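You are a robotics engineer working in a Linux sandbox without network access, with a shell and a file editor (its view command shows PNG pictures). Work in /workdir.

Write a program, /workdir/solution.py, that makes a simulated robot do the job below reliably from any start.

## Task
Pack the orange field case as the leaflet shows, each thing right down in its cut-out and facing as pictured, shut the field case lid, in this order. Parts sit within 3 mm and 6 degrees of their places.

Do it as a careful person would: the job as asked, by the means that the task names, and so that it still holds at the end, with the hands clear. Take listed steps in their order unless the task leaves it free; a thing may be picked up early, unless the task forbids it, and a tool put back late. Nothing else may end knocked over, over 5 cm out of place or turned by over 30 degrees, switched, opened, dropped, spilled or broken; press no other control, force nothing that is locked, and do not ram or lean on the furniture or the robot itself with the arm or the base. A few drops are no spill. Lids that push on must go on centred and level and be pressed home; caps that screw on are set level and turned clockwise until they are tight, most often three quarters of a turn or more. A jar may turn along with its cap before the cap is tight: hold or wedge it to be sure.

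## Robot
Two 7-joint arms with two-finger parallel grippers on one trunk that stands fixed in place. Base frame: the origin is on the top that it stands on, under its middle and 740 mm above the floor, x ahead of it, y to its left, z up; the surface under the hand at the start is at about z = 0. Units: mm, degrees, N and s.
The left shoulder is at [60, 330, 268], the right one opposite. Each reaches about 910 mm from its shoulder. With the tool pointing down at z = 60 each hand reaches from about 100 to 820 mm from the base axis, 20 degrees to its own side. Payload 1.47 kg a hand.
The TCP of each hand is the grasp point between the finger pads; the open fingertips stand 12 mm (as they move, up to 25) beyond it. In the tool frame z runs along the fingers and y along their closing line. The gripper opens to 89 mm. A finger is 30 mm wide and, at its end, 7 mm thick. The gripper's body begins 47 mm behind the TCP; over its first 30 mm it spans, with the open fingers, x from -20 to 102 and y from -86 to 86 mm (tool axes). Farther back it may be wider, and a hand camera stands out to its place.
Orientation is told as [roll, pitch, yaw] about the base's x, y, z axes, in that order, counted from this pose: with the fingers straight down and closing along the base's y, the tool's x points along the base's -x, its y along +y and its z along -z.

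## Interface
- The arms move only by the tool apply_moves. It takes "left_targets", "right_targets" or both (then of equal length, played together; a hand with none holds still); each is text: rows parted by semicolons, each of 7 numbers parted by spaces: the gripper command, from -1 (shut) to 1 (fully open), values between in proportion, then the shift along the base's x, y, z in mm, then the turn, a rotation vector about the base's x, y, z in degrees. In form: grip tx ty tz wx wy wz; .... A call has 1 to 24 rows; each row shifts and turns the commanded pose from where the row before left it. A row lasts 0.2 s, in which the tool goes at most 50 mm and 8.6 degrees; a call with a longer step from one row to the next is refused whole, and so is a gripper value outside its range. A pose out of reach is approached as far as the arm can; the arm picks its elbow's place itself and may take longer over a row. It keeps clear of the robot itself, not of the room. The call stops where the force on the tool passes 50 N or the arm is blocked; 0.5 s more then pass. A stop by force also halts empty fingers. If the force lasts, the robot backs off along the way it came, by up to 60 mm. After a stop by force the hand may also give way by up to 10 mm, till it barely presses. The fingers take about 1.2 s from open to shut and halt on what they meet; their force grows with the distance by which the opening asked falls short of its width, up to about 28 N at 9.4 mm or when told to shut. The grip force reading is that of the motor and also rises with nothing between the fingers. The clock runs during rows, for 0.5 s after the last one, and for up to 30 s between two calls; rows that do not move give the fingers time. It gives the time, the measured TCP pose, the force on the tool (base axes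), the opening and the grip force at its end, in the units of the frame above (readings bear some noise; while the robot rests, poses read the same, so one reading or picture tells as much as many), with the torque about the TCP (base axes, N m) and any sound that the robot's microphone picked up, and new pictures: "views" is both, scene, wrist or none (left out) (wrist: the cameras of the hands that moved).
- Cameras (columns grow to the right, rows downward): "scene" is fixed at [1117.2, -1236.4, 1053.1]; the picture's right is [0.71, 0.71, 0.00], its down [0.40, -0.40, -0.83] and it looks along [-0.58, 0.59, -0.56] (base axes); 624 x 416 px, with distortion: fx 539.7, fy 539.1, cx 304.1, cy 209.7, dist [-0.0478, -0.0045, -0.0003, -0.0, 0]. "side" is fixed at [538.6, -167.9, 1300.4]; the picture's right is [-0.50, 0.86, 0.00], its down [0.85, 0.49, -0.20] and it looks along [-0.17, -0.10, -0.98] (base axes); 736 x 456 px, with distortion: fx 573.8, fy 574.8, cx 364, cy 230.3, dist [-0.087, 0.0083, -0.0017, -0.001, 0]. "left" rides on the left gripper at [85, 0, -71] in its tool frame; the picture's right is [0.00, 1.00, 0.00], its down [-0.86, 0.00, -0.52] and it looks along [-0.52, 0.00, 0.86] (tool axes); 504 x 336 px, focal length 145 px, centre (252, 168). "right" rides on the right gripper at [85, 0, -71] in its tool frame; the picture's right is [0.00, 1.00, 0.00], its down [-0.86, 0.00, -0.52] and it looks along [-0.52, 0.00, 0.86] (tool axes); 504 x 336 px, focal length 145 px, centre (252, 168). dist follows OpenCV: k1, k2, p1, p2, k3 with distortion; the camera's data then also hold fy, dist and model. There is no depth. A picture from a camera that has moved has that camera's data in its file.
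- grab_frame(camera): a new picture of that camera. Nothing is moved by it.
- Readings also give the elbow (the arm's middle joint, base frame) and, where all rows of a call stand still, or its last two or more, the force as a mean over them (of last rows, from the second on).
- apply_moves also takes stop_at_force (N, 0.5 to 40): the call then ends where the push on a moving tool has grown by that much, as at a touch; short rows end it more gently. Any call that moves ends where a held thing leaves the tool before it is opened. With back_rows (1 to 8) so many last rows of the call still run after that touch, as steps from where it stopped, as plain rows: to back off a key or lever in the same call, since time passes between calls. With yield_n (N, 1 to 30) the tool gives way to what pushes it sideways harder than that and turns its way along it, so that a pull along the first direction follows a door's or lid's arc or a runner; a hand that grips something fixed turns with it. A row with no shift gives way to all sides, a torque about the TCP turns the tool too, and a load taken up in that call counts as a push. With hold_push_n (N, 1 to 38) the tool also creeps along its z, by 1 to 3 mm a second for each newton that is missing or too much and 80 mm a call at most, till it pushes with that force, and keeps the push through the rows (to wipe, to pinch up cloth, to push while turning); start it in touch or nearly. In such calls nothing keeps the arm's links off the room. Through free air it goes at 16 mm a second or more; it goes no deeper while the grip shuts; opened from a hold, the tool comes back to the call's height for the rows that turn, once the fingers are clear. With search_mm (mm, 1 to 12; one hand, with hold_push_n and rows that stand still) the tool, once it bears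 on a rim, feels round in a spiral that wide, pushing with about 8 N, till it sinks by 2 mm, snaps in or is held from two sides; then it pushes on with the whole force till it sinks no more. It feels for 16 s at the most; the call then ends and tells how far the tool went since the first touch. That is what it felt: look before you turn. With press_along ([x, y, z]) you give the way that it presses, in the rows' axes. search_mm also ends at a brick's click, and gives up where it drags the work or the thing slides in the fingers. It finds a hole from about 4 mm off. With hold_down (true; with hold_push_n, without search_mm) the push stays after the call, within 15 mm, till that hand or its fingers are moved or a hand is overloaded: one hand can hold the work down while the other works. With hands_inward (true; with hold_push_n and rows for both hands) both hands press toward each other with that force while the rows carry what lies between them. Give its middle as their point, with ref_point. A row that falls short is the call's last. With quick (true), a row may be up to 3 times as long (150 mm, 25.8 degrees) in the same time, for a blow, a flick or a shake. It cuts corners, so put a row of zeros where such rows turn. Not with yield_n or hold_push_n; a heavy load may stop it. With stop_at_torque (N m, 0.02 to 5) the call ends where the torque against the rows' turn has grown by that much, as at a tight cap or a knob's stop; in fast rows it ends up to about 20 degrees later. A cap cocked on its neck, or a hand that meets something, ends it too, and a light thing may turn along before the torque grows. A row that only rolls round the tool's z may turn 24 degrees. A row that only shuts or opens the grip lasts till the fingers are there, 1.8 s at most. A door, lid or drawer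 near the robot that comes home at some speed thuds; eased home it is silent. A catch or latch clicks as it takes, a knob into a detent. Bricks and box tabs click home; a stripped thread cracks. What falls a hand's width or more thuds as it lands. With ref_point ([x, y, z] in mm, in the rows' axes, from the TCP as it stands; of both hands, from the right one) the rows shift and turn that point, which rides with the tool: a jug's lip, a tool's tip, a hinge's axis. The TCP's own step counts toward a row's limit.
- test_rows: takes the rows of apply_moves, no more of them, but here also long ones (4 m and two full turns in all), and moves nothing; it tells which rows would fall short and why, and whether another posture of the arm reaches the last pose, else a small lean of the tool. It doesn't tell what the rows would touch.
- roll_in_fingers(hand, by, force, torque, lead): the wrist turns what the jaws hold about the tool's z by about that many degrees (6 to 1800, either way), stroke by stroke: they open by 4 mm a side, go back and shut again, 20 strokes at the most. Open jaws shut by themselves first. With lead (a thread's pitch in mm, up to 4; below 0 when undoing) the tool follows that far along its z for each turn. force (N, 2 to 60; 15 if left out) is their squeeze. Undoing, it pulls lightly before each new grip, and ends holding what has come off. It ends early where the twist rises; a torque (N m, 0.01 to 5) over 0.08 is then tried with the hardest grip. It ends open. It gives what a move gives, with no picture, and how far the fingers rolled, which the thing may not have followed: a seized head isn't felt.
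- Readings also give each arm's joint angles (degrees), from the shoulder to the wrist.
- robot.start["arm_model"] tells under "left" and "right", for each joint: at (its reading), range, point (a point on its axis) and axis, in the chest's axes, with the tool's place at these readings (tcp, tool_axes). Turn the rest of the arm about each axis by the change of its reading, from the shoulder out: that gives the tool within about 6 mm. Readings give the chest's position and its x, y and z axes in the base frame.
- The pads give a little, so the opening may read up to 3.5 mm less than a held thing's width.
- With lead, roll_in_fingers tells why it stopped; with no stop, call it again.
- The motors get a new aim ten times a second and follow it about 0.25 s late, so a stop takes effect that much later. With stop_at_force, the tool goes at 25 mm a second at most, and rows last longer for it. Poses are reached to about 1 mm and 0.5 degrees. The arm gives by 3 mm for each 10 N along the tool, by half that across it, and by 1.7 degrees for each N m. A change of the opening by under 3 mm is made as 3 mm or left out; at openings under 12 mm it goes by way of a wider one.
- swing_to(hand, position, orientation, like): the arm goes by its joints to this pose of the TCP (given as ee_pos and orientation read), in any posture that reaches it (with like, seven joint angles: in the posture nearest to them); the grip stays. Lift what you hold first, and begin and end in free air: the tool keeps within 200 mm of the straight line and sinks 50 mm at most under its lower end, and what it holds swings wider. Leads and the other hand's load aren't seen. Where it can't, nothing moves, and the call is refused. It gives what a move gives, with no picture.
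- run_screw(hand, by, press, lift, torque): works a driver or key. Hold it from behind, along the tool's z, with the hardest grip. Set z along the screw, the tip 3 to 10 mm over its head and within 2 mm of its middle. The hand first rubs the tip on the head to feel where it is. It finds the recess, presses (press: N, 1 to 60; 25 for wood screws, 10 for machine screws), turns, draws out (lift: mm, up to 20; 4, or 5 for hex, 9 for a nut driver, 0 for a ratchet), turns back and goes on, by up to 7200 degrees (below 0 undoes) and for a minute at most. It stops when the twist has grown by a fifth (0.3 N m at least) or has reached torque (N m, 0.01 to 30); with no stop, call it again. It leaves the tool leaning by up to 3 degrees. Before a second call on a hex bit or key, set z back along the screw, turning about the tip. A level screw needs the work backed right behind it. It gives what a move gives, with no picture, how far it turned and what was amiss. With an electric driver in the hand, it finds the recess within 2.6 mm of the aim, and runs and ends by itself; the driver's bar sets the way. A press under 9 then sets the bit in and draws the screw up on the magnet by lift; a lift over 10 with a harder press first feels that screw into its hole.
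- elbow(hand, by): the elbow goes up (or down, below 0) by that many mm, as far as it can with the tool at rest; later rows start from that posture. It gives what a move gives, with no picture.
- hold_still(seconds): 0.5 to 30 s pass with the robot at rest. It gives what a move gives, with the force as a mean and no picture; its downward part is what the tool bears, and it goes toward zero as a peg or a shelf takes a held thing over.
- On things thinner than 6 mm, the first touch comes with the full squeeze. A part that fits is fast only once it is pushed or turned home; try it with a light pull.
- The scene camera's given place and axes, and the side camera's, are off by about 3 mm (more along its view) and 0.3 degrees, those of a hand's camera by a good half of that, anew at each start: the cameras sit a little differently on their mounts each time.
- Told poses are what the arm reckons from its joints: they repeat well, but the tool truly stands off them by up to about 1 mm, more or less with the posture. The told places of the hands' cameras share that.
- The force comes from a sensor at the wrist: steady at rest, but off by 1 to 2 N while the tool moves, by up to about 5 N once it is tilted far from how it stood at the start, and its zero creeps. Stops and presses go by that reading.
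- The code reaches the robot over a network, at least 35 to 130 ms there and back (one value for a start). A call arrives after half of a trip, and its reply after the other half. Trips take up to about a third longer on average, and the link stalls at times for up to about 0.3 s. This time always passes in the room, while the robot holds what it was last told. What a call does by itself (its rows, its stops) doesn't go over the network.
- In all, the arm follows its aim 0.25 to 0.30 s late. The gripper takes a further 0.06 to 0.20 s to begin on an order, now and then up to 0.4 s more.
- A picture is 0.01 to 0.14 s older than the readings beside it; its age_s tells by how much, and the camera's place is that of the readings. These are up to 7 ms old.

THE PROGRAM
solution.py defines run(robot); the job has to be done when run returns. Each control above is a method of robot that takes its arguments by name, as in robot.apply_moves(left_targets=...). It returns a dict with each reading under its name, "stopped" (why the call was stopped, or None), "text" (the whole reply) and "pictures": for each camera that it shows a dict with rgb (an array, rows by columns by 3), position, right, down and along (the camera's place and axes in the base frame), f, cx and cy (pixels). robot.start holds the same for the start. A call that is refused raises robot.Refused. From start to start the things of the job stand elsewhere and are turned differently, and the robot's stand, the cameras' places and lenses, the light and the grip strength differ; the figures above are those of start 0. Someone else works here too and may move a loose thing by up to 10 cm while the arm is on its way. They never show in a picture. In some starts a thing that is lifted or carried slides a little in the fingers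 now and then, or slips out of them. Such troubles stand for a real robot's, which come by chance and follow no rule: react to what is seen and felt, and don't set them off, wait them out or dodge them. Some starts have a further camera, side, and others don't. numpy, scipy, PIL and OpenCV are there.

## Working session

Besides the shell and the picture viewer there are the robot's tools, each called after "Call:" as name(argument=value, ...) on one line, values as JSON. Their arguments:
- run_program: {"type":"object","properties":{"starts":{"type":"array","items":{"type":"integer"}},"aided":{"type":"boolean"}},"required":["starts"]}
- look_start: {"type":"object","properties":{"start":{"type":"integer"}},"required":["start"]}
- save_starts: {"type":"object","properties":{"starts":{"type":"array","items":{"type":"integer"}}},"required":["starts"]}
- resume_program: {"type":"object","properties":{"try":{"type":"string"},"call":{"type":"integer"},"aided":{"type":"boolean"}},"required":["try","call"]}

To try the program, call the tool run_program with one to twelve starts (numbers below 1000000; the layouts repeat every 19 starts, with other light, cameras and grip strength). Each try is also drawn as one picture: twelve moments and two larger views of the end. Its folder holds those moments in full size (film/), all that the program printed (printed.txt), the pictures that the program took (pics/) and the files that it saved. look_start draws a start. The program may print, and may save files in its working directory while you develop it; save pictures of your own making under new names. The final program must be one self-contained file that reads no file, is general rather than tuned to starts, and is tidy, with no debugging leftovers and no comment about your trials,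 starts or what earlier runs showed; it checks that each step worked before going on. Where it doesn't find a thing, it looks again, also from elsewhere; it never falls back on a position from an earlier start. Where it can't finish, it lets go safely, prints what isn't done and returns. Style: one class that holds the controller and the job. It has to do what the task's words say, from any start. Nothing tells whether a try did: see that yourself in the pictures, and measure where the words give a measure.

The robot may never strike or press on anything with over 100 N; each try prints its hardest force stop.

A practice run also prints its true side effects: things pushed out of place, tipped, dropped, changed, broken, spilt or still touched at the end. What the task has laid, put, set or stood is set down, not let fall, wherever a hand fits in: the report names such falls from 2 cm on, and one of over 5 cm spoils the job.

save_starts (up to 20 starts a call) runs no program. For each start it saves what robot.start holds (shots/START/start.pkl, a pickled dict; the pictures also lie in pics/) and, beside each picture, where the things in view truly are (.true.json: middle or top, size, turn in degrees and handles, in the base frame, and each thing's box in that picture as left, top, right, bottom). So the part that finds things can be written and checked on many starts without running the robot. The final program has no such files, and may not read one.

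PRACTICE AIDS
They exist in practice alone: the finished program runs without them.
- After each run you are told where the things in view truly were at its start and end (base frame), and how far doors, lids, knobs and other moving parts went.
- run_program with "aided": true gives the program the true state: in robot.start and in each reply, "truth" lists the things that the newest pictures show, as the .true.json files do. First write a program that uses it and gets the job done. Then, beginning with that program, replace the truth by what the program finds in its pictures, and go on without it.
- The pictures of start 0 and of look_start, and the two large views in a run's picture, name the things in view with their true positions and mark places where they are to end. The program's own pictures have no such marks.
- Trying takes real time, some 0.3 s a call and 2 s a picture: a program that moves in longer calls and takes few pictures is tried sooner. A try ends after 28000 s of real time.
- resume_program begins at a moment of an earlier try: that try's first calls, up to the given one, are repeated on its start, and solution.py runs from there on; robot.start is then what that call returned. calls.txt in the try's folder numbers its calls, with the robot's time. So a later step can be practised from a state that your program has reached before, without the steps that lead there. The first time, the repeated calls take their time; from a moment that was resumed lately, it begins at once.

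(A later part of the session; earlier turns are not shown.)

Call:
run_program(starts=[26,31,19,23,25,27,28,29,30,33,34,35], aided=true)

```text
start 26: the program ran to its end; ended at 870 s after 626 calls; force stops 0; side effects: none; picture: runs/017_start26/film.png
truly, at the start (base frame, mm): folded travel drone middle [325.0, -525.0, 28.0], turned 90.0 degrees; spare flight pack middle [425.0, -605.0, 27.0], turned 90.0 degrees; spare flight pack middle [425.0, -553.0, 27.0], turned 90.0 degrees; spare flight pack middle [425.0, -501.0, 27.0], turned 90.0 degrees; spare flight pack middle [447.0, -447.0, 27.0], turned 53.0 degrees; green propeller box middle [365.0, -74.0, 28.0], turned 180.0 degrees; purple propeller box middle [372.0, 86.0, 28.0], turned 166.0 degrees; white action camera middle [581.0, 19.0, 25.0], turned 158.0 degrees; yellow cell checker middle [429.0, 13.0, 27.0], turned -53.0 degrees; red filter pot middle [489.0, 18.0, 28.0], turned -79.0 degrees; teal filter pot middle [515.0, 120.0, 28.0], turned 123.0 degrees; pink filter pot middle [459.0, -61.0, 28.0], turned 112.0 degrees; silver charging hub middle [578.0, -484.0, 24.0], turned 131.0 degrees; field case lid middle [268.0, -250.0, 156.0], turned to 102.0 degrees (shut 0.0, open 102.0); orange field case middle [432.0, -250.0, 31.0], turned 90.0 degrees; green kit board middle [420.0, -250.0, 5.0], turned 90.0 degrees
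truly, at the end (base frame, mm): folded travel drone middle [358.0, -326.0, 50.0], turned 90.0 degrees; spare flight pack middle [434.0, -262.0, 49.0], turned 90.0 degrees; spare flight pack middle [436.0, -300.0, 49.0], turned 90.0 degrees; spare flight pack middle [436.0, -338.0, 49.0], turned 90.0 degrees; spare flight pack middle [435.0, -375.0, 49.0], turned 90.0 degrees; green propeller box middle [340.0, -174.0, 50.0], turned -90.0 degrees; purple propeller box middle [380.0, -175.0, 50.0], turned -90.0 degrees; white action camera middle [429.0, -204.0, 52.0], turned 90.0 degrees; yellow cell checker middle [428.0, -141.0, 49.0], turned 90.0 degrees; red filter pot middle [487.0, -216.0, 50.0], turned -99.0 degrees; teal filter pot middle [487.0, -173.0, 50.0], turned 164.0 degrees; pink filter pot middle [486.0, -130.0, 50.0], turned 107.0 degrees; silver charging hub middle [501.0, -320.0, 49.0], turned 90.0 degrees; field case lid middle [422.0, -250.0, 75.0], turned to -0.0 degrees (shut 0.0, open 102.0); orange field case middle [432.0, -250.0, 31.0], turned 90.0 degrees; green kit board middle [420.0, -250.0, 5.0], turned 90.0 degrees
truly, parts that move: field case lid turns from 0 (shut) to 102 (open) degrees: 102 at the start, -0 to 102 on the way, -0 at the end
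Trying again, as the fingers met something on their way to the green box
Trying again, as the red pot is no longer where it was
The case is packed and its lid is latched.

start 31: the program ran to its end; ended at 996 s after 675 calls; force stops 0; side effects: none; picture: runs/017_start31/film.png
truly, at the start (base frame, mm): folded travel drone middle [225.0, -525.0, 28.0], turned 90.0 degrees; spare flight pack middle [309.0, -609.0, 27.0], turned 131.0 degrees; spare flight pack middle [325.0, -553.0, 27.0], turned 90.0 degrees; spare flight pack middle [303.0, -503.0, 27.0], turned 80.0 degrees; spare flight pack middle [421.0, -459.0, 27.0], turned -134.0 degrees; green propeller box middle [215.0, 15.0, 28.0], turned 90.0 degrees; purple propeller box middle [270.0, 15.0, 28.0], turned 90.0 degrees; white action camera middle [347.0, -64.0, 30.0], turned -89.0 degrees; yellow cell checker middle [351.0, 71.0, 27.0], turned -113.0 degrees; red filter pot middle [445.0, 13.0, 28.0], turned 119.0 degrees; teal filter pot middle [431.0, 114.0, 28.0], turned -101.0 degrees; pink filter pot middle [292.0, 136.0, 28.0], turned -4.0 degrees; silver charging hub middle [441.0, -611.0, 27.0], turned 88.0 degrees; field case lid middle [168.0, -250.0, 156.0], turned to 102.0 degrees (shut 0.0, open 102.0); orange field case middle [332.0, -250.0, 31.0], turned 90.0 degrees; green kit board middle [320.0, -250.0, 5.0], turned 90.0 degrees
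truly, at the end (base frame, mm): folded travel drone middle [258.0, -327.0, 50.0], turned 90.0 degrees; spare flight pack middle [335.0, -262.0, 49.0], turned 90.0 degrees; spare flight pack middle [335.0, -299.0, 49.0], turned 90.0 degrees; spare flight pack middle [335.0, -338.0, 49.0], turned 90.0 degrees; spare flight pack middle [335.0, -375.0, 49.0], turned 90.0 degrees; green propeller box middle [240.0, -174.0, 50.0], turned 90.0 degrees; purple propeller box middle [281.0, -174.0, 50.0], turned 90.0 degrees; white action camera middle [329.0, -203.0, 52.0], turned 90.0 degrees; yellow cell checker middle [329.0, -139.0, 49.0], turned 90.0 degrees; red filter pot middle [386.0, -215.0, 50.0], turned 87.0 degrees; teal filter pot middle [387.0, -173.0, 50.0], turned -49.0 degrees; pink filter pot middle [387.0, -129.0, 50.0], turned 38.0 degrees; silver charging hub middle [402.0, -319.0, 49.0], turned -90.0 degrees; field case lid middle [322.0, -250.0, 75.0], turned to -0.0 degrees (shut 0.0, open 102.0); orange field case middle [333.0, -250.0, 31.0], turned 90.0 degrees; green kit board middle [320.0, -250.0, 5.0], turned 90.0 degrees
truly, parts that move: field case lid turns from 0 (shut) to 102 (open) degrees: 102 at the start, 0 to 102 on the way, -0 at the end
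The case is packed and its lid is latched.

start 19: the program ran to its end; ended at 1656 s after 1208 calls; force stops 0; side effects: none; picture: runs/017_start19/film.png
truly, at the start (base frame, mm): folded travel drone middle [225.0, -525.0, 28.0], turned 90.0 degrees; spare flight pack middle [304.0, -606.0, 27.0], turned -77.0 degrees; spare flight pack middle [325.0, -553.0, 27.0], turned 90.0 degrees; spare flight pack middle [325.0, -501.0, 27.0], turned 90.0 degrees; spare flight pack middle [325.0, -449.0, 27.0], turned 90.0 degrees; green propeller box middle [215.0, 15.0, 28.0], turned 90.0 degrees; purple propeller box middle [270.0, 15.0, 28.0], turned 90.0 degrees; white action camera middle [481.0, 74.0, 25.0], turned 9.0 degrees; yellow cell checker middle [344.0, 70.0, 27.0], turned 29.0 degrees; red filter pot middle [327.0, -46.0, 28.0], turned 5.0 degrees; teal filter pot middle [265.0, 139.0, 28.0], turned 138.0 degrees; pink filter pot middle [480.0, -90.0, 19.0], turned 75.0 degrees; silver charging hub middle [443.0, -462.0, 27.0], turned 149.0 degrees; field case lid middle [168.0, -250.0, 156.0], turned to 102.0 degrees (shut 0.0, open 102.0); orange field case middle [332.0, -250.0, 31.0], turned 90.0 degrees; green kit board middle [320.0, -250.0, 5.0], turned 90.0 degrees
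truly, at the end (base frame, mm): folded travel drone middle [257.0, -326.0, 50.0], turned 90.0 degrees; spare flight pack middle [335.0, -262.0, 49.0], turned 91.0 degrees; spare flight pack middle [335.0, -300.0, 49.0], turned 91.0 degrees; spare flight pack middle [335.0, -338.0, 49.0], turned 91.0 degrees; spare flight pack middle [336.0, -376.0, 49.0], turned 90.0 degrees; green propeller box middle [240.0, -174.0, 50.0], turned 90.0 degrees; purple propeller box middle [281.0, -174.0, 50.0], turned 90.0 degrees; white action camera middle [327.0, -204.0, 52.0], turned 90.0 degrees; yellow cell checker middle [328.0, -140.0, 49.0], turned 91.0 degrees; red filter pot middle [386.0, -215.0, 50.0], turned -74.0 degrees; teal filter pot middle [386.0, -172.0, 50.0], turned 142.0 degrees; pink filter pot middle [386.0, -130.0, 50.0], turned 161.0 degrees; silver charging hub middle [401.0, -319.0, 49.0], turned -89.0 degrees; field case lid middle [322.0, -250.0, 75.0], turned to -0.0 degrees (shut 0.0, open 102.0); orange field case middle [332.0, -250.0, 31.0], turned 90.0 degrees; green kit board middle [320.0, -250.0, 5.0], turned 90.0 degrees
truly, parts that move: field case lid turns from 0 (shut) to 102 (open) degrees: 102 at the start, -0 to 102 on the way, -0 at the end
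Trying again, as the fingers lost their hold
Trying again, as the fingers lost their hold
Trying again, as the fingers lost their hold
Trying again, as the pack is no longer where it was
Trying again, as there is no clear way
Trying again, as the camera does not go into its cut-out
Trying again, as the camera does not go into its cut-out
Trying again, as the camera is no longer where it was
Trying again, as the red pot is no longer where it was
Trying again, as the teal pot does not go into its cut-out
The case is packed and its lid is latched.

start 23: the program ran to its end; ended at 831 s after 589 calls; force stops 0; side effects: none; picture: runs/017_start23/film.png
truly, at the start (base frame, mm): folded travel drone middle [275.0, -525.0, 28.0], turned 90.0 degrees; spare flight pack middle [375.0, -605.0, 27.0], turned 90.0 degrees; spare flight pack middle [375.0, -553.0, 27.0], turned 90.0 degrees; spare flight pack middle [388.0, -500.0, 27.0], turned 107.0 degrees; spare flight pack middle [478.0, -466.0, 27.0], turned 152.0 degrees; green propeller box middle [265.0, 15.0, 28.0], turned 90.0 degrees; purple propeller box middle [334.0, 21.0, 28.0], turned 77.0 degrees; white action camera middle [520.0, -19.0, 27.0], turned 158.0 degrees; yellow cell checker middle [392.0, 107.0, 27.0], turned -72.0 degrees; red filter pot middle [530.0, 52.0, 19.0], turned -132.0 degrees; teal filter pot middle [331.0, 112.0, 28.0], turned 117.0 degrees; pink filter pot middle [461.0, 35.0, 28.0], turned -79.0 degrees; silver charging hub middle [508.0, -572.0, 27.0], turned -17.0 degrees; field case lid middle [218.0, -250.0, 156.0], turned to 102.0 degrees (shut 0.0, open 102.0); orange field case middle [382.0, -250.0, 31.0], turned 90.0 degrees; green kit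 board middle [370.0, -250.0, 5.0], turned 90.0 degrees
truly, at the end (base frame, mm): folded travel drone middle [307.0, -325.0, 50.0], turned 90.0 degrees; spare flight pack middle [386.0, -262.0, 49.0], turned 90.0 degrees; spare flight pack middle [385.0, -299.0, 49.0], turned 90.0 degrees; spare flight pack middle [386.0, -375.0, 49.0], turned 90.0 degrees; spare flight pack middle [385.0, -338.0, 49.0], turned 90.0 degrees; green propeller box middle [290.0, -173.0, 50.0], turned 90.0 degrees; purple propeller box middle [330.0, -175.0, 50.0], turned 90.0 degrees; white action camera middle [378.0, -203.0, 52.0], turned 90.0 degrees; yellow cell checker middle [377.0, -140.0, 49.0], turned 90.0 degrees; red filter pot middle [437.0, -216.0, 50.0], turned -133.0 degrees; teal filter pot middle [436.0, -174.0, 50.0], turned 127.0 degrees; pink filter pot middle [436.0, -130.0, 50.0], turned -44.0 degrees; silver charging hub middle [451.0, -319.0, 49.0], turned 90.0 degrees; field case lid middle [372.0, -250.0, 75.0], turned to -0.0 degrees (shut 0.0, open 102.0); orange field case middle [382.0, -250.0, 31.0], turned 90.0 degrees; green kit board middle [370.0, -250.0, 5.0], turned 90.0 degrees
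truly, parts that move: field case lid turns from 0 (shut) to 102 (open) degrees: 102 at the start, 0 to 102 on the way, -0 at the end
The case is packed and its lid is latched.

start 25: the program ran to its end; ended at 977 s after 693 calls; force stops 0; side effects: none; picture: runs/017_start25/film.png
truly, at the start (base frame, mm): folded travel drone middle [325.0, -525.0, 28.0], turned 90.0 degrees; spare flight pack middle [425.0, -605.0, 27.0], turned 90.0 degrees; spare flight pack middle [425.0, -553.0, 27.0], turned 90.0 degrees; spare flight pack middle [425.0, -501.0, 27.0], turned 90.0 degrees; spare flight pack middle [425.0, -449.0, 27.0], turned 90.0 degrees; green propeller box middle [315.0, 15.0, 28.0], turned 90.0 degrees; purple propeller box middle [368.0, 47.0, 28.0], turned 110.0 degrees; white action camera middle [398.0, -62.0, 30.0], turned -135.0 degrees; yellow cell checker middle [447.0, 47.0, 27.0], turned 17.0 degrees; red filter pot middle [476.0, 170.0, 14.0], turned 176.0 degrees; teal filter pot middle [582.0, -77.0, 19.0], turned 94.0 degrees; pink filter pot middle [541.0, 81.0, 28.0], turned 47.0 degrees; silver charging hub middle [554.0, -461.0, 27.0], turned 117.0 degrees; field case lid middle [268.0, -250.0, 156.0], turned to 102.0 degrees (shut 0.0, open 102.0); orange field case middle [432.0, -250.0, 31.0], turned 90.0 degrees; field case leaflet middle [121.0, -639.0, 133.0], turned 92.0 degrees
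truly, at the end (base frame, mm): folded travel drone middle [358.0, -326.0, 50.0], turned 90.0 degrees; spare flight pack middle [435.0, -262.0, 49.0], turned 90.0 degrees; spare flight pack middle [435.0, -300.0, 49.0], turned 90.0 degrees; spare flight pack middle [436.0, -338.0, 49.0], turned 90.0 degrees; spare flight pack middle [436.0, -376.0, 49.0], turned 90.0 degrees; green propeller box middle [340.0, -174.0, 50.0], turned 90.0 degrees; purple propeller box middle [381.0, -174.0, 50.0], turned 90.0 degrees; white action camera middle [428.0, -205.0, 52.0], turned 90.0 degrees; yellow cell checker middle [429.0, -140.0, 49.0], turned 90.0 degrees; red filter pot middle [486.0, -216.0, 50.0], turned -77.0 degrees; teal filter pot middle [487.0, -173.0, 50.0], turned -179.0 degrees; pink filter pot middle [486.0, -130.0, 50.0], turned 113.0 degrees; silver charging hub middle [501.0, -320.0, 49.0], turned 90.0 degrees; field case lid middle [422.0, -250.0, 75.0], turned to -0.0 degrees (shut 0.0, open 102.0); orange field case middle [433.0, -250.0, 31.0], turned 90.0 degrees; green kit board middle [420.0, -250.0, 5.0], turned 90.0 degrees
truly, parts that move: field case lid turns from 0 (shut) to 102 (open) degrees: 102 at the start, -0 to 102 on the way, -0 at the end
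The case is packed and its lid is latched.

start 27: the program ran to its end; ended at 1261 s after 858 calls; force stops 0; side effects: none; picture: runs/017_start27/film.png
truly, at the start (base frame, mm): folded travel drone middle [325.0, -525.0, 28.0], turned 90.0 degrees; spare flight pack middle [425.0, -605.0, 27.0], turned 90.0 degrees; spare flight pack middle [425.0, -553.0, 27.0], turned 90.0 degrees; spare flight pack middle [425.0, -501.0, 27.0], turned 90.0 degrees; spare flight pack middle [425.0, -449.0, 27.0], turned 90.0 degrees; green propeller box middle [315.0, 15.0, 28.0], turned 90.0 degrees; purple propeller box middle [370.0, 15.0, 28.0], turned 90.0 degrees; white action camera middle [580.0, -250.0, 21.0], turned 92.0 degrees; yellow cell checker middle [437.0, 89.0, 27.0], turned -97.0 degrees; red filter pot middle [369.0, 137.0, 28.0], turned 50.0 degrees; teal filter pot middle [432.0, 174.0, 14.0], turned 4.0 degrees; pink filter pot middle [594.0, 14.0, 14.0], turned -91.0 degrees; silver charging hub middle [575.0, -535.0, 24.0], turned -57.0 degrees; field case lid middle [268.0, -250.0, 156.0], turned to 102.0 degrees (shut 0.0, open 102.0)
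truly, at the end (base frame, mm): folded travel drone middle [358.0, -326.0, 50.0], turned 90.0 degrees; spare flight pack middle [435.0, -261.0, 49.0], turned 90.0 degrees; spare flight pack middle [435.0, -300.0, 49.0], turned 90.0 degrees; spare flight pack middle [436.0, -337.0, 49.0], turned 90.0 degrees; spare flight pack middle [436.0, -376.0, 49.0], turned 91.0 degrees; green propeller box middle [341.0, -174.0, 50.0], turned 90.0 degrees; purple propeller box middle [380.0, -175.0, 50.0], turned 91.0 degrees; white action camera middle [428.0, -203.0, 52.0], turned 90.0 degrees; yellow cell checker middle [428.0, -140.0, 49.0], turned 91.0 degrees; red filter pot middle [486.0, -215.0, 50.0], turned 0.0 degrees; teal filter pot middle [487.0, -173.0, 50.0], turned -179.0 degrees; pink filter pot middle [487.0, -130.0, 50.0], turned 161.0 degrees; silver charging hub middle [502.0, -320.0, 49.0], turned -90.0 degrees; field case lid middle [422.0, -250.0, 75.0], turned to -0.0 degrees (shut 0.0, open 102.0); orange field case middle [433.0, -250.0, 31.0], turned 90.0 degrees; green kit board middle [420.0, -250.0, 5.0], turned 90.0 degrees
truly, parts that move: field case lid turns from 0 (shut) to 102 (open) degrees: 102 at the start, -0 to 102 on the way, -0 at the end
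Trying again, as the teal pot does not go into its cut-out
The case is packed and its lid is latched.

start 28: the program ran to its end; ended at 950 s after 661 calls; force stops 0; side effects: none; picture: runs/017_start28/film.png
truly, at the start (base frame, mm): folded travel drone middle [325.0, -525.0, 28.0], turned 90.0 degrees; spare flight pack middle [425.0, -605.0, 27.0], turned 90.0 degrees; spare flight pack middle [425.0, -553.0, 27.0], turned 90.0 degrees; spare flight pack middle [425.0, -501.0, 27.0], turned 90.0 degrees; spare flight pack middle [425.0, -449.0, 27.0], turned 90.0 degrees; green propeller box middle [510.0, 133.0, 28.0], turned -146.0 degrees; purple propeller box middle [370.0, 15.0, 28.0], turned 90.0 degrees; white action camera middle [435.0, -25.0, 30.0], turned 90.0 degrees; yellow cell checker middle [435.0, 60.0, 27.0], turned 90.0 degrees; red filter pot middle [491.0, 33.0, 28.0], turned -38.0 degrees; teal filter pot middle [392.0, 167.0, 14.0], turned -180.0 degrees; pink filter pot middle [578.0, -117.0, 19.0], turned 172.0 degrees; silver charging hub middle [543.0, -611.0, 27.0], turned -96.0 degrees; field case lid middle [268.0, -250.0, 156.0], turned to 102.0 degrees (shut 0.0, open 102.0); orange field case middle [432.0, -250.0, 31.0], turned 90.0 degrees; green kit board middle [420.0, -250.0, 5.0], turned 90.0 degrees
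truly, at the end (base frame, mm): folded travel drone middle [357.0, -326.0, 50.0], turned 90.0 degrees; spare flight pack middle [436.0, -262.0, 49.0], turned 90.0 degrees; spare flight pack middle [435.0, -300.0, 49.0], turned 90.0 degrees; spare flight pack middle [435.0, -338.0, 49.0], turned 90.0 degrees; spare flight pack middle [435.0, -376.0, 49.0], turned 90.0 degrees; green propeller box middle [340.0, -174.0, 50.0], turned -90.0 degrees; purple propeller box middle [380.0, -174.0, 50.0], turned 90.0 degrees; white action camera middle [429.0, -203.0, 52.0], turned 89.0 degrees; yellow cell checker middle [429.0, -140.0, 49.0], turned 90.0 degrees; red filter pot middle [486.0, -216.0, 50.0], turned -68.0 degrees; teal filter pot middle [487.0, -173.0, 50.0], turned -69.0 degrees; pink filter pot middle [486.0, -129.0, 50.0], turned -101.0 degrees; silver charging hub middle [501.0, -319.0, 49.0], turned 90.0 degrees; field case lid middle [422.0, -250.0, 75.0], turned to -0.0 degrees (shut 0.0, open 102.0); orange field case middle [432.0, -250.0, 31.0], turned 90.0 degrees; green kit board middle [420.0, -250.0, 5.0], turned 90.0 degrees
truly, parts that move: field case lid turns from 0 (shut) to 102 (open) degrees: 102 at the start, -0 to 102 on the way, -0 at the end
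The case is packed and its lid is latched.

start 29: the program ran to its end; ended at 941 s after 691 calls; force stops 0; side effects: none; picture: runs/017_start29/film.png
truly, at the start (base frame, mm): folded travel drone middle [325.0, -525.0, 28.0], turned 90.0 degrees; spare flight pack middle [425.0, -605.0, 27.0], turned 90.0 degrees; spare flight pack middle [425.0, -553.0, 27.0], turned 90.0 degrees; spare flight pack middle [425.0, -501.0, 27.0], turned 90.0 degrees; spare flight pack middle [425.0, -449.0, 27.0], turned 90.0 degrees; green propeller box middle [315.0, 15.0, 28.0], turned 90.0 degrees; purple propeller box middle [370.0, 15.0, 28.0], turned 90.0 degrees; white action camera middle [442.0, 128.0, 30.0], turned 60.0 degrees; yellow cell checker middle [435.0, 60.0, 27.0], turned 90.0 degrees; red filter pot middle [286.0, -74.0, 28.0], turned -79.0 degrees; teal filter pot middle [581.0, -59.0, 14.0], turned -89.0 degrees; pink filter pot middle [492.0, -5.0, 28.0], turned -62.0 degrees; silver charging hub middle [546.0, -555.0, 27.0], turned 151.0 degrees; field case lid middle [268.0, -250.0, 156.0], turned to 102.0 degrees (shut 0.0, open 102.0); orange field case middle [432.0, -250.0, 31.0], turned 90.0 degrees; green kit board middle [420.0, -250.0, 5.0], turned 90.0 degrees
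truly, at the end (base frame, mm): folded travel drone middle [357.0, -325.0, 50.0], turned 90.0 degrees; spare flight pack middle [435.0, -262.0, 49.0], turned 90.0 degrees; spare flight pack middle [435.0, -300.0, 49.0], turned 90.0 degrees; spare flight pack middle [434.0, -338.0, 49.0], turned 90.0 degrees; spare flight pack middle [435.0, -376.0, 49.0], turned 90.0 degrees; green propeller box middle [339.0, -174.0, 50.0], turned 90.0 degrees; purple propeller box middle [379.0, -174.0, 50.0], turned 90.0 degrees; white action camera middle [428.0, -204.0, 52.0], turned 90.0 degrees; yellow cell checker middle [428.0, -140.0, 49.0], turned 90.0 degrees; red filter pot middle [486.0, -216.0, 50.0], turned -151.0 degrees; teal filter pot middle [486.0, -172.0, 50.0], turned -65.0 degrees; pink filter pot middle [486.0, -130.0, 50.0], turned -1.0 degrees; silver charging hub middle [501.0, -320.0, 49.0], turned 90.0 degrees; field case lid middle [422.0, -250.0, 75.0], turned to -0.0 degrees (shut 0.0, open 102.0); orange field case middle [432.0, -250.0, 31.0], turned 90.0 degrees; green kit board middle [420.0, -250.0, 5.0], turned 90.0 degrees
truly, parts that move: field case lid turns from 0 (shut) to 102 (open) degrees: 102 at the start, -0 to 102 on the way, -0 at the end
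The case is packed and its lid is latched.

start 30: the program ran to its end; ended at 985 s after 706 calls; force stops 0; side effects: none; picture: runs/017_start30/film.png
truly, at the start (base frame, mm): folded travel drone middle [325.0, -525.0, 28.0], turned 90.0 degrees; spare flight pack middle [425.0, -605.0, 27.0], turned 90.0 degrees; spare flight pack middle [425.0, -553.0, 27.0], turned 90.0 degrees; spare flight pack middle [425.0, -501.0, 27.0], turned 90.0 degrees; spare flight pack middle [425.0, -449.0, 27.0], turned 90.0 degrees; green propeller box middle [315.0, 15.0, 28.0], turned 90.0 degrees; purple propeller box middle [370.0, 15.0, 28.0], turned 90.0 degrees; white action camera middle [441.0, -58.0, 30.0], turned 138.0 degrees; yellow cell checker middle [450.0, 102.0, 27.0], turned -73.0 degrees; red filter pot middle [356.0, 121.0, 28.0], turned 89.0 degrees; teal filter pot middle [601.0, -7.0, 14.0], turned 86.0 degrees; pink filter pot middle [582.0, 51.0, 19.0], turned -63.0 degrees; silver charging hub middle [543.0, -620.0, 27.0], turned -25.0 degrees; field case lid middle [268.0, -250.0, 156.0], turned to 102.0 degrees (shut 0.0, open 102.0); field case leaflet middle [83.0, -624.0, 133.0], turned 76.0 degrees
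truly, at the end (base frame, mm): folded travel drone middle [356.0, -326.0, 50.0], turned 90.0 degrees; spare flight pack middle [435.0, -262.0, 49.0], turned 90.0 degrees; spare flight pack middle [435.0, -300.0, 49.0], turned 90.0 degrees; spare flight pack middle [436.0, -339.0, 49.0], turned 90.0 degrees; spare flight pack middle [435.0, -377.0, 49.0], turned 90.0 degrees; green propeller box middle [340.0, -174.0, 50.0], turned 90.0 degrees; purple propeller box middle [380.0, -173.0, 50.0], turned 90.0 degrees; white action camera middle [428.0, -205.0, 52.0], turned 90.0 degrees; yellow cell checker middle [428.0, -141.0, 49.0], turned 90.0 degrees; red filter pot middle [486.0, -216.0, 50.0], turned 28.0 degrees; teal filter pot middle [486.0, -173.0, 50.0], turned -135.0 degrees; pink filter pot middle [486.0, -129.0, 50.0], turned 24.0 degrees; silver charging hub middle [500.0, -321.0, 49.0], turned -90.0 degrees; field case lid middle [422.0, -250.0, 75.0], turned to -0.0 degrees (shut 0.0, open 102.0); orange field case middle [432.0, -250.0, 31.0], turned 90.0 degrees; green kit board middle [420.0, -250.0, 5.0], turned 90.0 degrees
truly, parts that move: field case lid turns from 0 (shut) to 102 (open) degrees: 102 at the start, 0 to 102 on the way, -0 at the end
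Trying again, as the fingers lost their hold
Trying again, as the teal pot is no longer where it was
Trying again, as the fingers did not close on the pink pot as they should
The case is packed and its lid is latched.

start 33: the program ran to its end; ended at 910 s after 668 calls; force stops 0; side effects: none; picture: runs/017_start33/film.png
truly, at the start (base frame, mm): folded travel drone middle [225.0, -525.0, 28.0], turned 90.0 degrees; spare flight pack middle [325.0, -605.0, 27.0], turned 90.0 degrees; spare flight pack middle [325.0, -553.0, 27.0], turned 90.0 degrees; spare flight pack middle [347.0, -500.0, 27.0], turned -55.0 degrees; spare flight pack middle [325.0, -449.0, 27.0], turned 90.0 degrees; green propeller box middle [215.0, 15.0, 28.0], turned 90.0 degrees; purple propeller box middle [270.0, 15.0, 28.0], turned 90.0 degrees; white action camera middle [335.0, -25.0, 30.0], turned 90.0 degrees; yellow cell checker middle [356.0, 85.0, 27.0], turned -71.0 degrees; red filter pot middle [476.0, -20.0, 19.0], turned -10.0 degrees; teal filter pot middle [385.0, 174.0, 14.0], turned -5.0 degrees; pink filter pot middle [440.0, 71.0, 28.0], turned -8.0 degrees; silver charging hub middle [482.0, -590.0, 18.0], turned 90.0 degrees; field case lid middle [168.0, -250.0, 156.0], turned to 102.0 degrees (shut 0.0, open 102.0); orange field case middle [332.0, -250.0, 31.0], turned 90.0 degrees; green kit board middle [320.0, -250.0, 5.0], turned 90.0 degrees
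truly, at the end (base frame, mm): folded travel drone middle [257.0, -326.0, 50.0], turned 90.0 degrees; spare flight pack middle [335.0, -262.0, 49.0], turned 90.0 degrees; spare flight pack middle [336.0, -300.0, 49.0], turned 90.0 degrees; spare flight pack middle [335.0, -338.0, 49.0], turned 91.0 degrees; spare flight pack middle [335.0, -375.0, 49.0], turned 90.0 degrees; green propeller box middle [240.0, -174.0, 50.0], turned 90.0 degrees; purple propeller box middle [280.0, -174.0, 50.0], turned 90.0 degrees; white action camera middle [328.0, -204.0, 52.0], turned 90.0 degrees; yellow cell checker middle [328.0, -139.0, 49.0], turned 90.0 degrees; red filter pot middle [386.0, -216.0, 50.0], turned -59.0 degrees; teal filter pot middle [387.0, -173.0, 50.0], turned 6.0 degrees; pink filter pot middle [386.0, -130.0, 50.0], turned 24.0 degrees; silver charging hub middle [401.0, -320.0, 49.0], turned -90.0 degrees; field case lid middle [322.0, -250.0, 75.0], turned to -0.0 degrees (shut 0.0, open 102.0); orange field case middle [332.0, -250.0, 31.0], turned 90.0 degrees; green kit board middle [320.0, -250.0, 5.0], turned 90.0 degrees
truly, parts that move: field case lid turns from 0 (shut) to 102 (open) degrees: 102 at the start, -0 to 102 on the way, -0 at the end
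The case is packed and its lid is latched.

start 34: the program ran to its end; ended at 945 s after 654 calls; force stops 0; side effects: none; picture: runs/017_start34/film.png
truly, at the start (base frame, mm): folded travel drone middle [325.0, -525.0, 28.0], turned 90.0 degrees; spare flight pack middle [425.0, -605.0, 27.0], turned 90.0 degrees; spare flight pack middle [425.0, -553.0, 27.0], turned 90.0 degrees; spare flight pack middle [425.0, -501.0, 27.0], turned 90.0 degrees; spare flight pack middle [544.0, -461.0, 27.0], turned -6.0 degrees; green propeller box middle [487.0, 154.0, 25.0], turned 145.0 degrees; purple propeller box middle [370.0, 15.0, 28.0], turned 90.0 degrees; white action camera middle [577.0, -44.0, 26.0], turned 128.0 degrees; yellow cell checker middle [447.0, 46.0, 27.0], turned -98.0 degrees; red filter pot middle [376.0, 112.0, 28.0], turned -29.0 degrees; teal filter pot middle [589.0, 13.0, 14.0], turned 89.0 degrees; pink filter pot middle [513.0, 67.0, 28.0], turned 82.0 degrees; silver charging hub middle [532.0, -551.0, 27.0], turned -22.0 degrees; field case lid middle [268.0, -250.0, 156.0], turned to 102.0 degrees (shut 0.0, open 102.0); orange field case middle [432.0, -250.0, 31.0], turned 90.0 degrees; green kit board middle [420.0, -250.0, 5.0], turned 90.0 degrees
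truly, at the end (base frame, mm): folded travel drone middle [358.0, -327.0, 50.0], turned 90.0 degrees; spare flight pack middle [435.0, -262.0, 49.0], turned 90.0 degrees; spare flight pack middle [435.0, -301.0, 49.0], turned 90.0 degrees; spare flight pack middle [435.0, -375.0, 49.0], turned 90.0 degrees; spare flight pack middle [436.0, -339.0, 49.0], turned 90.0 degrees; green propeller box middle [340.0, -174.0, 50.0], turned -90.0 degrees; purple propeller box middle [380.0, -174.0, 50.0], turned 91.0 degrees; white action camera middle [428.0, -204.0, 52.0], turned 90.0 degrees; yellow cell checker middle [428.0, -140.0, 49.0], turned 90.0 degrees; red filter pot middle [487.0, -216.0, 50.0], turned -74.0 degrees; teal filter pot middle [486.0, -173.0, 50.0], turned 80.0 degrees; pink filter pot middle [486.0, -131.0, 50.0], turned 133.0 degrees; silver charging hub middle [501.0, -321.0, 49.0], turned -89.0 degrees; field case lid middle [422.0, -250.0, 75.0], turned to -0.0 degrees (shut 0.0, open 102.0); orange field case middle [432.0, -250.0, 31.0], turned 90.0 degrees; green kit board middle [420.0, -250.0, 5.0], turned 90.0 degrees
truly, parts that move: field case lid turns from 0 (shut) to 102 (open) degrees: 102 at the start, -0 to 102 on the way, -0 at the end
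The case is packed and its lid is latched.

start 35: the program ran to its end; ended at 916 s after 647 calls; force stops 0; side effects: none; picture: runs/017_start35/film.png
truly, at the start (base frame, mm): folded travel drone middle [311.0, -626.0, 28.0], turned -176.0 degrees; spare flight pack middle [425.0, -605.0, 27.0], turned 90.0 degrees; spare flight pack middle [425.0, -553.0, 27.0], turned 90.0 degrees; spare flight pack middle [425.0, -501.0, 27.0], turned 90.0 degrees; spare flight pack middle [527.0, -452.0, 27.0], turned 155.0 degrees; green propeller box middle [315.0, 15.0, 28.0], turned 90.0 degrees; purple propeller box middle [370.0, 15.0, 28.0], turned 90.0 degrees; white action camera middle [589.0, -52.0, 14.0], turned -93.0 degrees; yellow cell checker middle [435.0, 107.0, 27.0], turned 153.0 degrees; red filter pot middle [582.0, -176.0, 19.0], turned 164.0 degrees; teal filter pot middle [556.0, 121.0, 28.0], turned -175.0 degrees; pink filter pot middle [482.0, 25.0, 28.0], turned 82.0 degrees; silver charging hub middle [577.0, -579.0, 24.0], turned 57.0 degrees; field case lid middle [268.0, -250.0, 156.0], turned to 102.0 degrees (shut 0.0, open 102.0); orange field case middle [432.0, -250.0, 31.0], turned 90.0 degrees; green kit board middle [420.0, -250.0, 5.0], turned 90.0 degrees
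truly, at the end (base frame, mm): folded travel drone middle [357.0, -326.0, 50.0], turned 90.0 degrees; spare flight pack middle [435.0, -262.0, 49.0], turned 90.0 degrees; spare flight pack middle [436.0, -300.0, 49.0], turned 90.0 degrees; spare flight pack middle [435.0, -338.0, 49.0], turned 90.0 degrees; spare flight pack middle [435.0, -376.0, 49.0], turned 90.0 degrees; green propeller box middle [340.0, -173.0, 50.0], turned 90.0 degrees; purple propeller box middle [380.0, -174.0, 50.0], turned 90.0 degrees; white action camera middle [428.0, -205.0, 52.0], turned 90.0 degrees; yellow cell checker middle [428.0, -141.0, 49.0], turned 90.0 degrees; red filter pot middle [486.0, -216.0, 50.0], turned 166.0 degrees; teal filter pot middle [487.0, -173.0, 50.0], turned -121.0 degrees; pink filter pot middle [486.0, -129.0, 50.0], turned 115.0 degrees; silver charging hub middle [501.0, -320.0, 49.0], turned -90.0 degrees; field case lid middle [422.0, -250.0, 75.0], turned to -0.0 degrees (shut 0.0, open 102.0); orange field case middle [432.0, -250.0, 31.0], turned 90.0 degrees; green kit board middle [420.0, -250.0, 5.0], turned 90.0 degrees
truly, parts that move: field case lid turns from 0 (shut) to 102 (open) degrees: 102 at the start, -0 to 102 on the way, -0 at the end
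The case is packed and its lid is latched.
```

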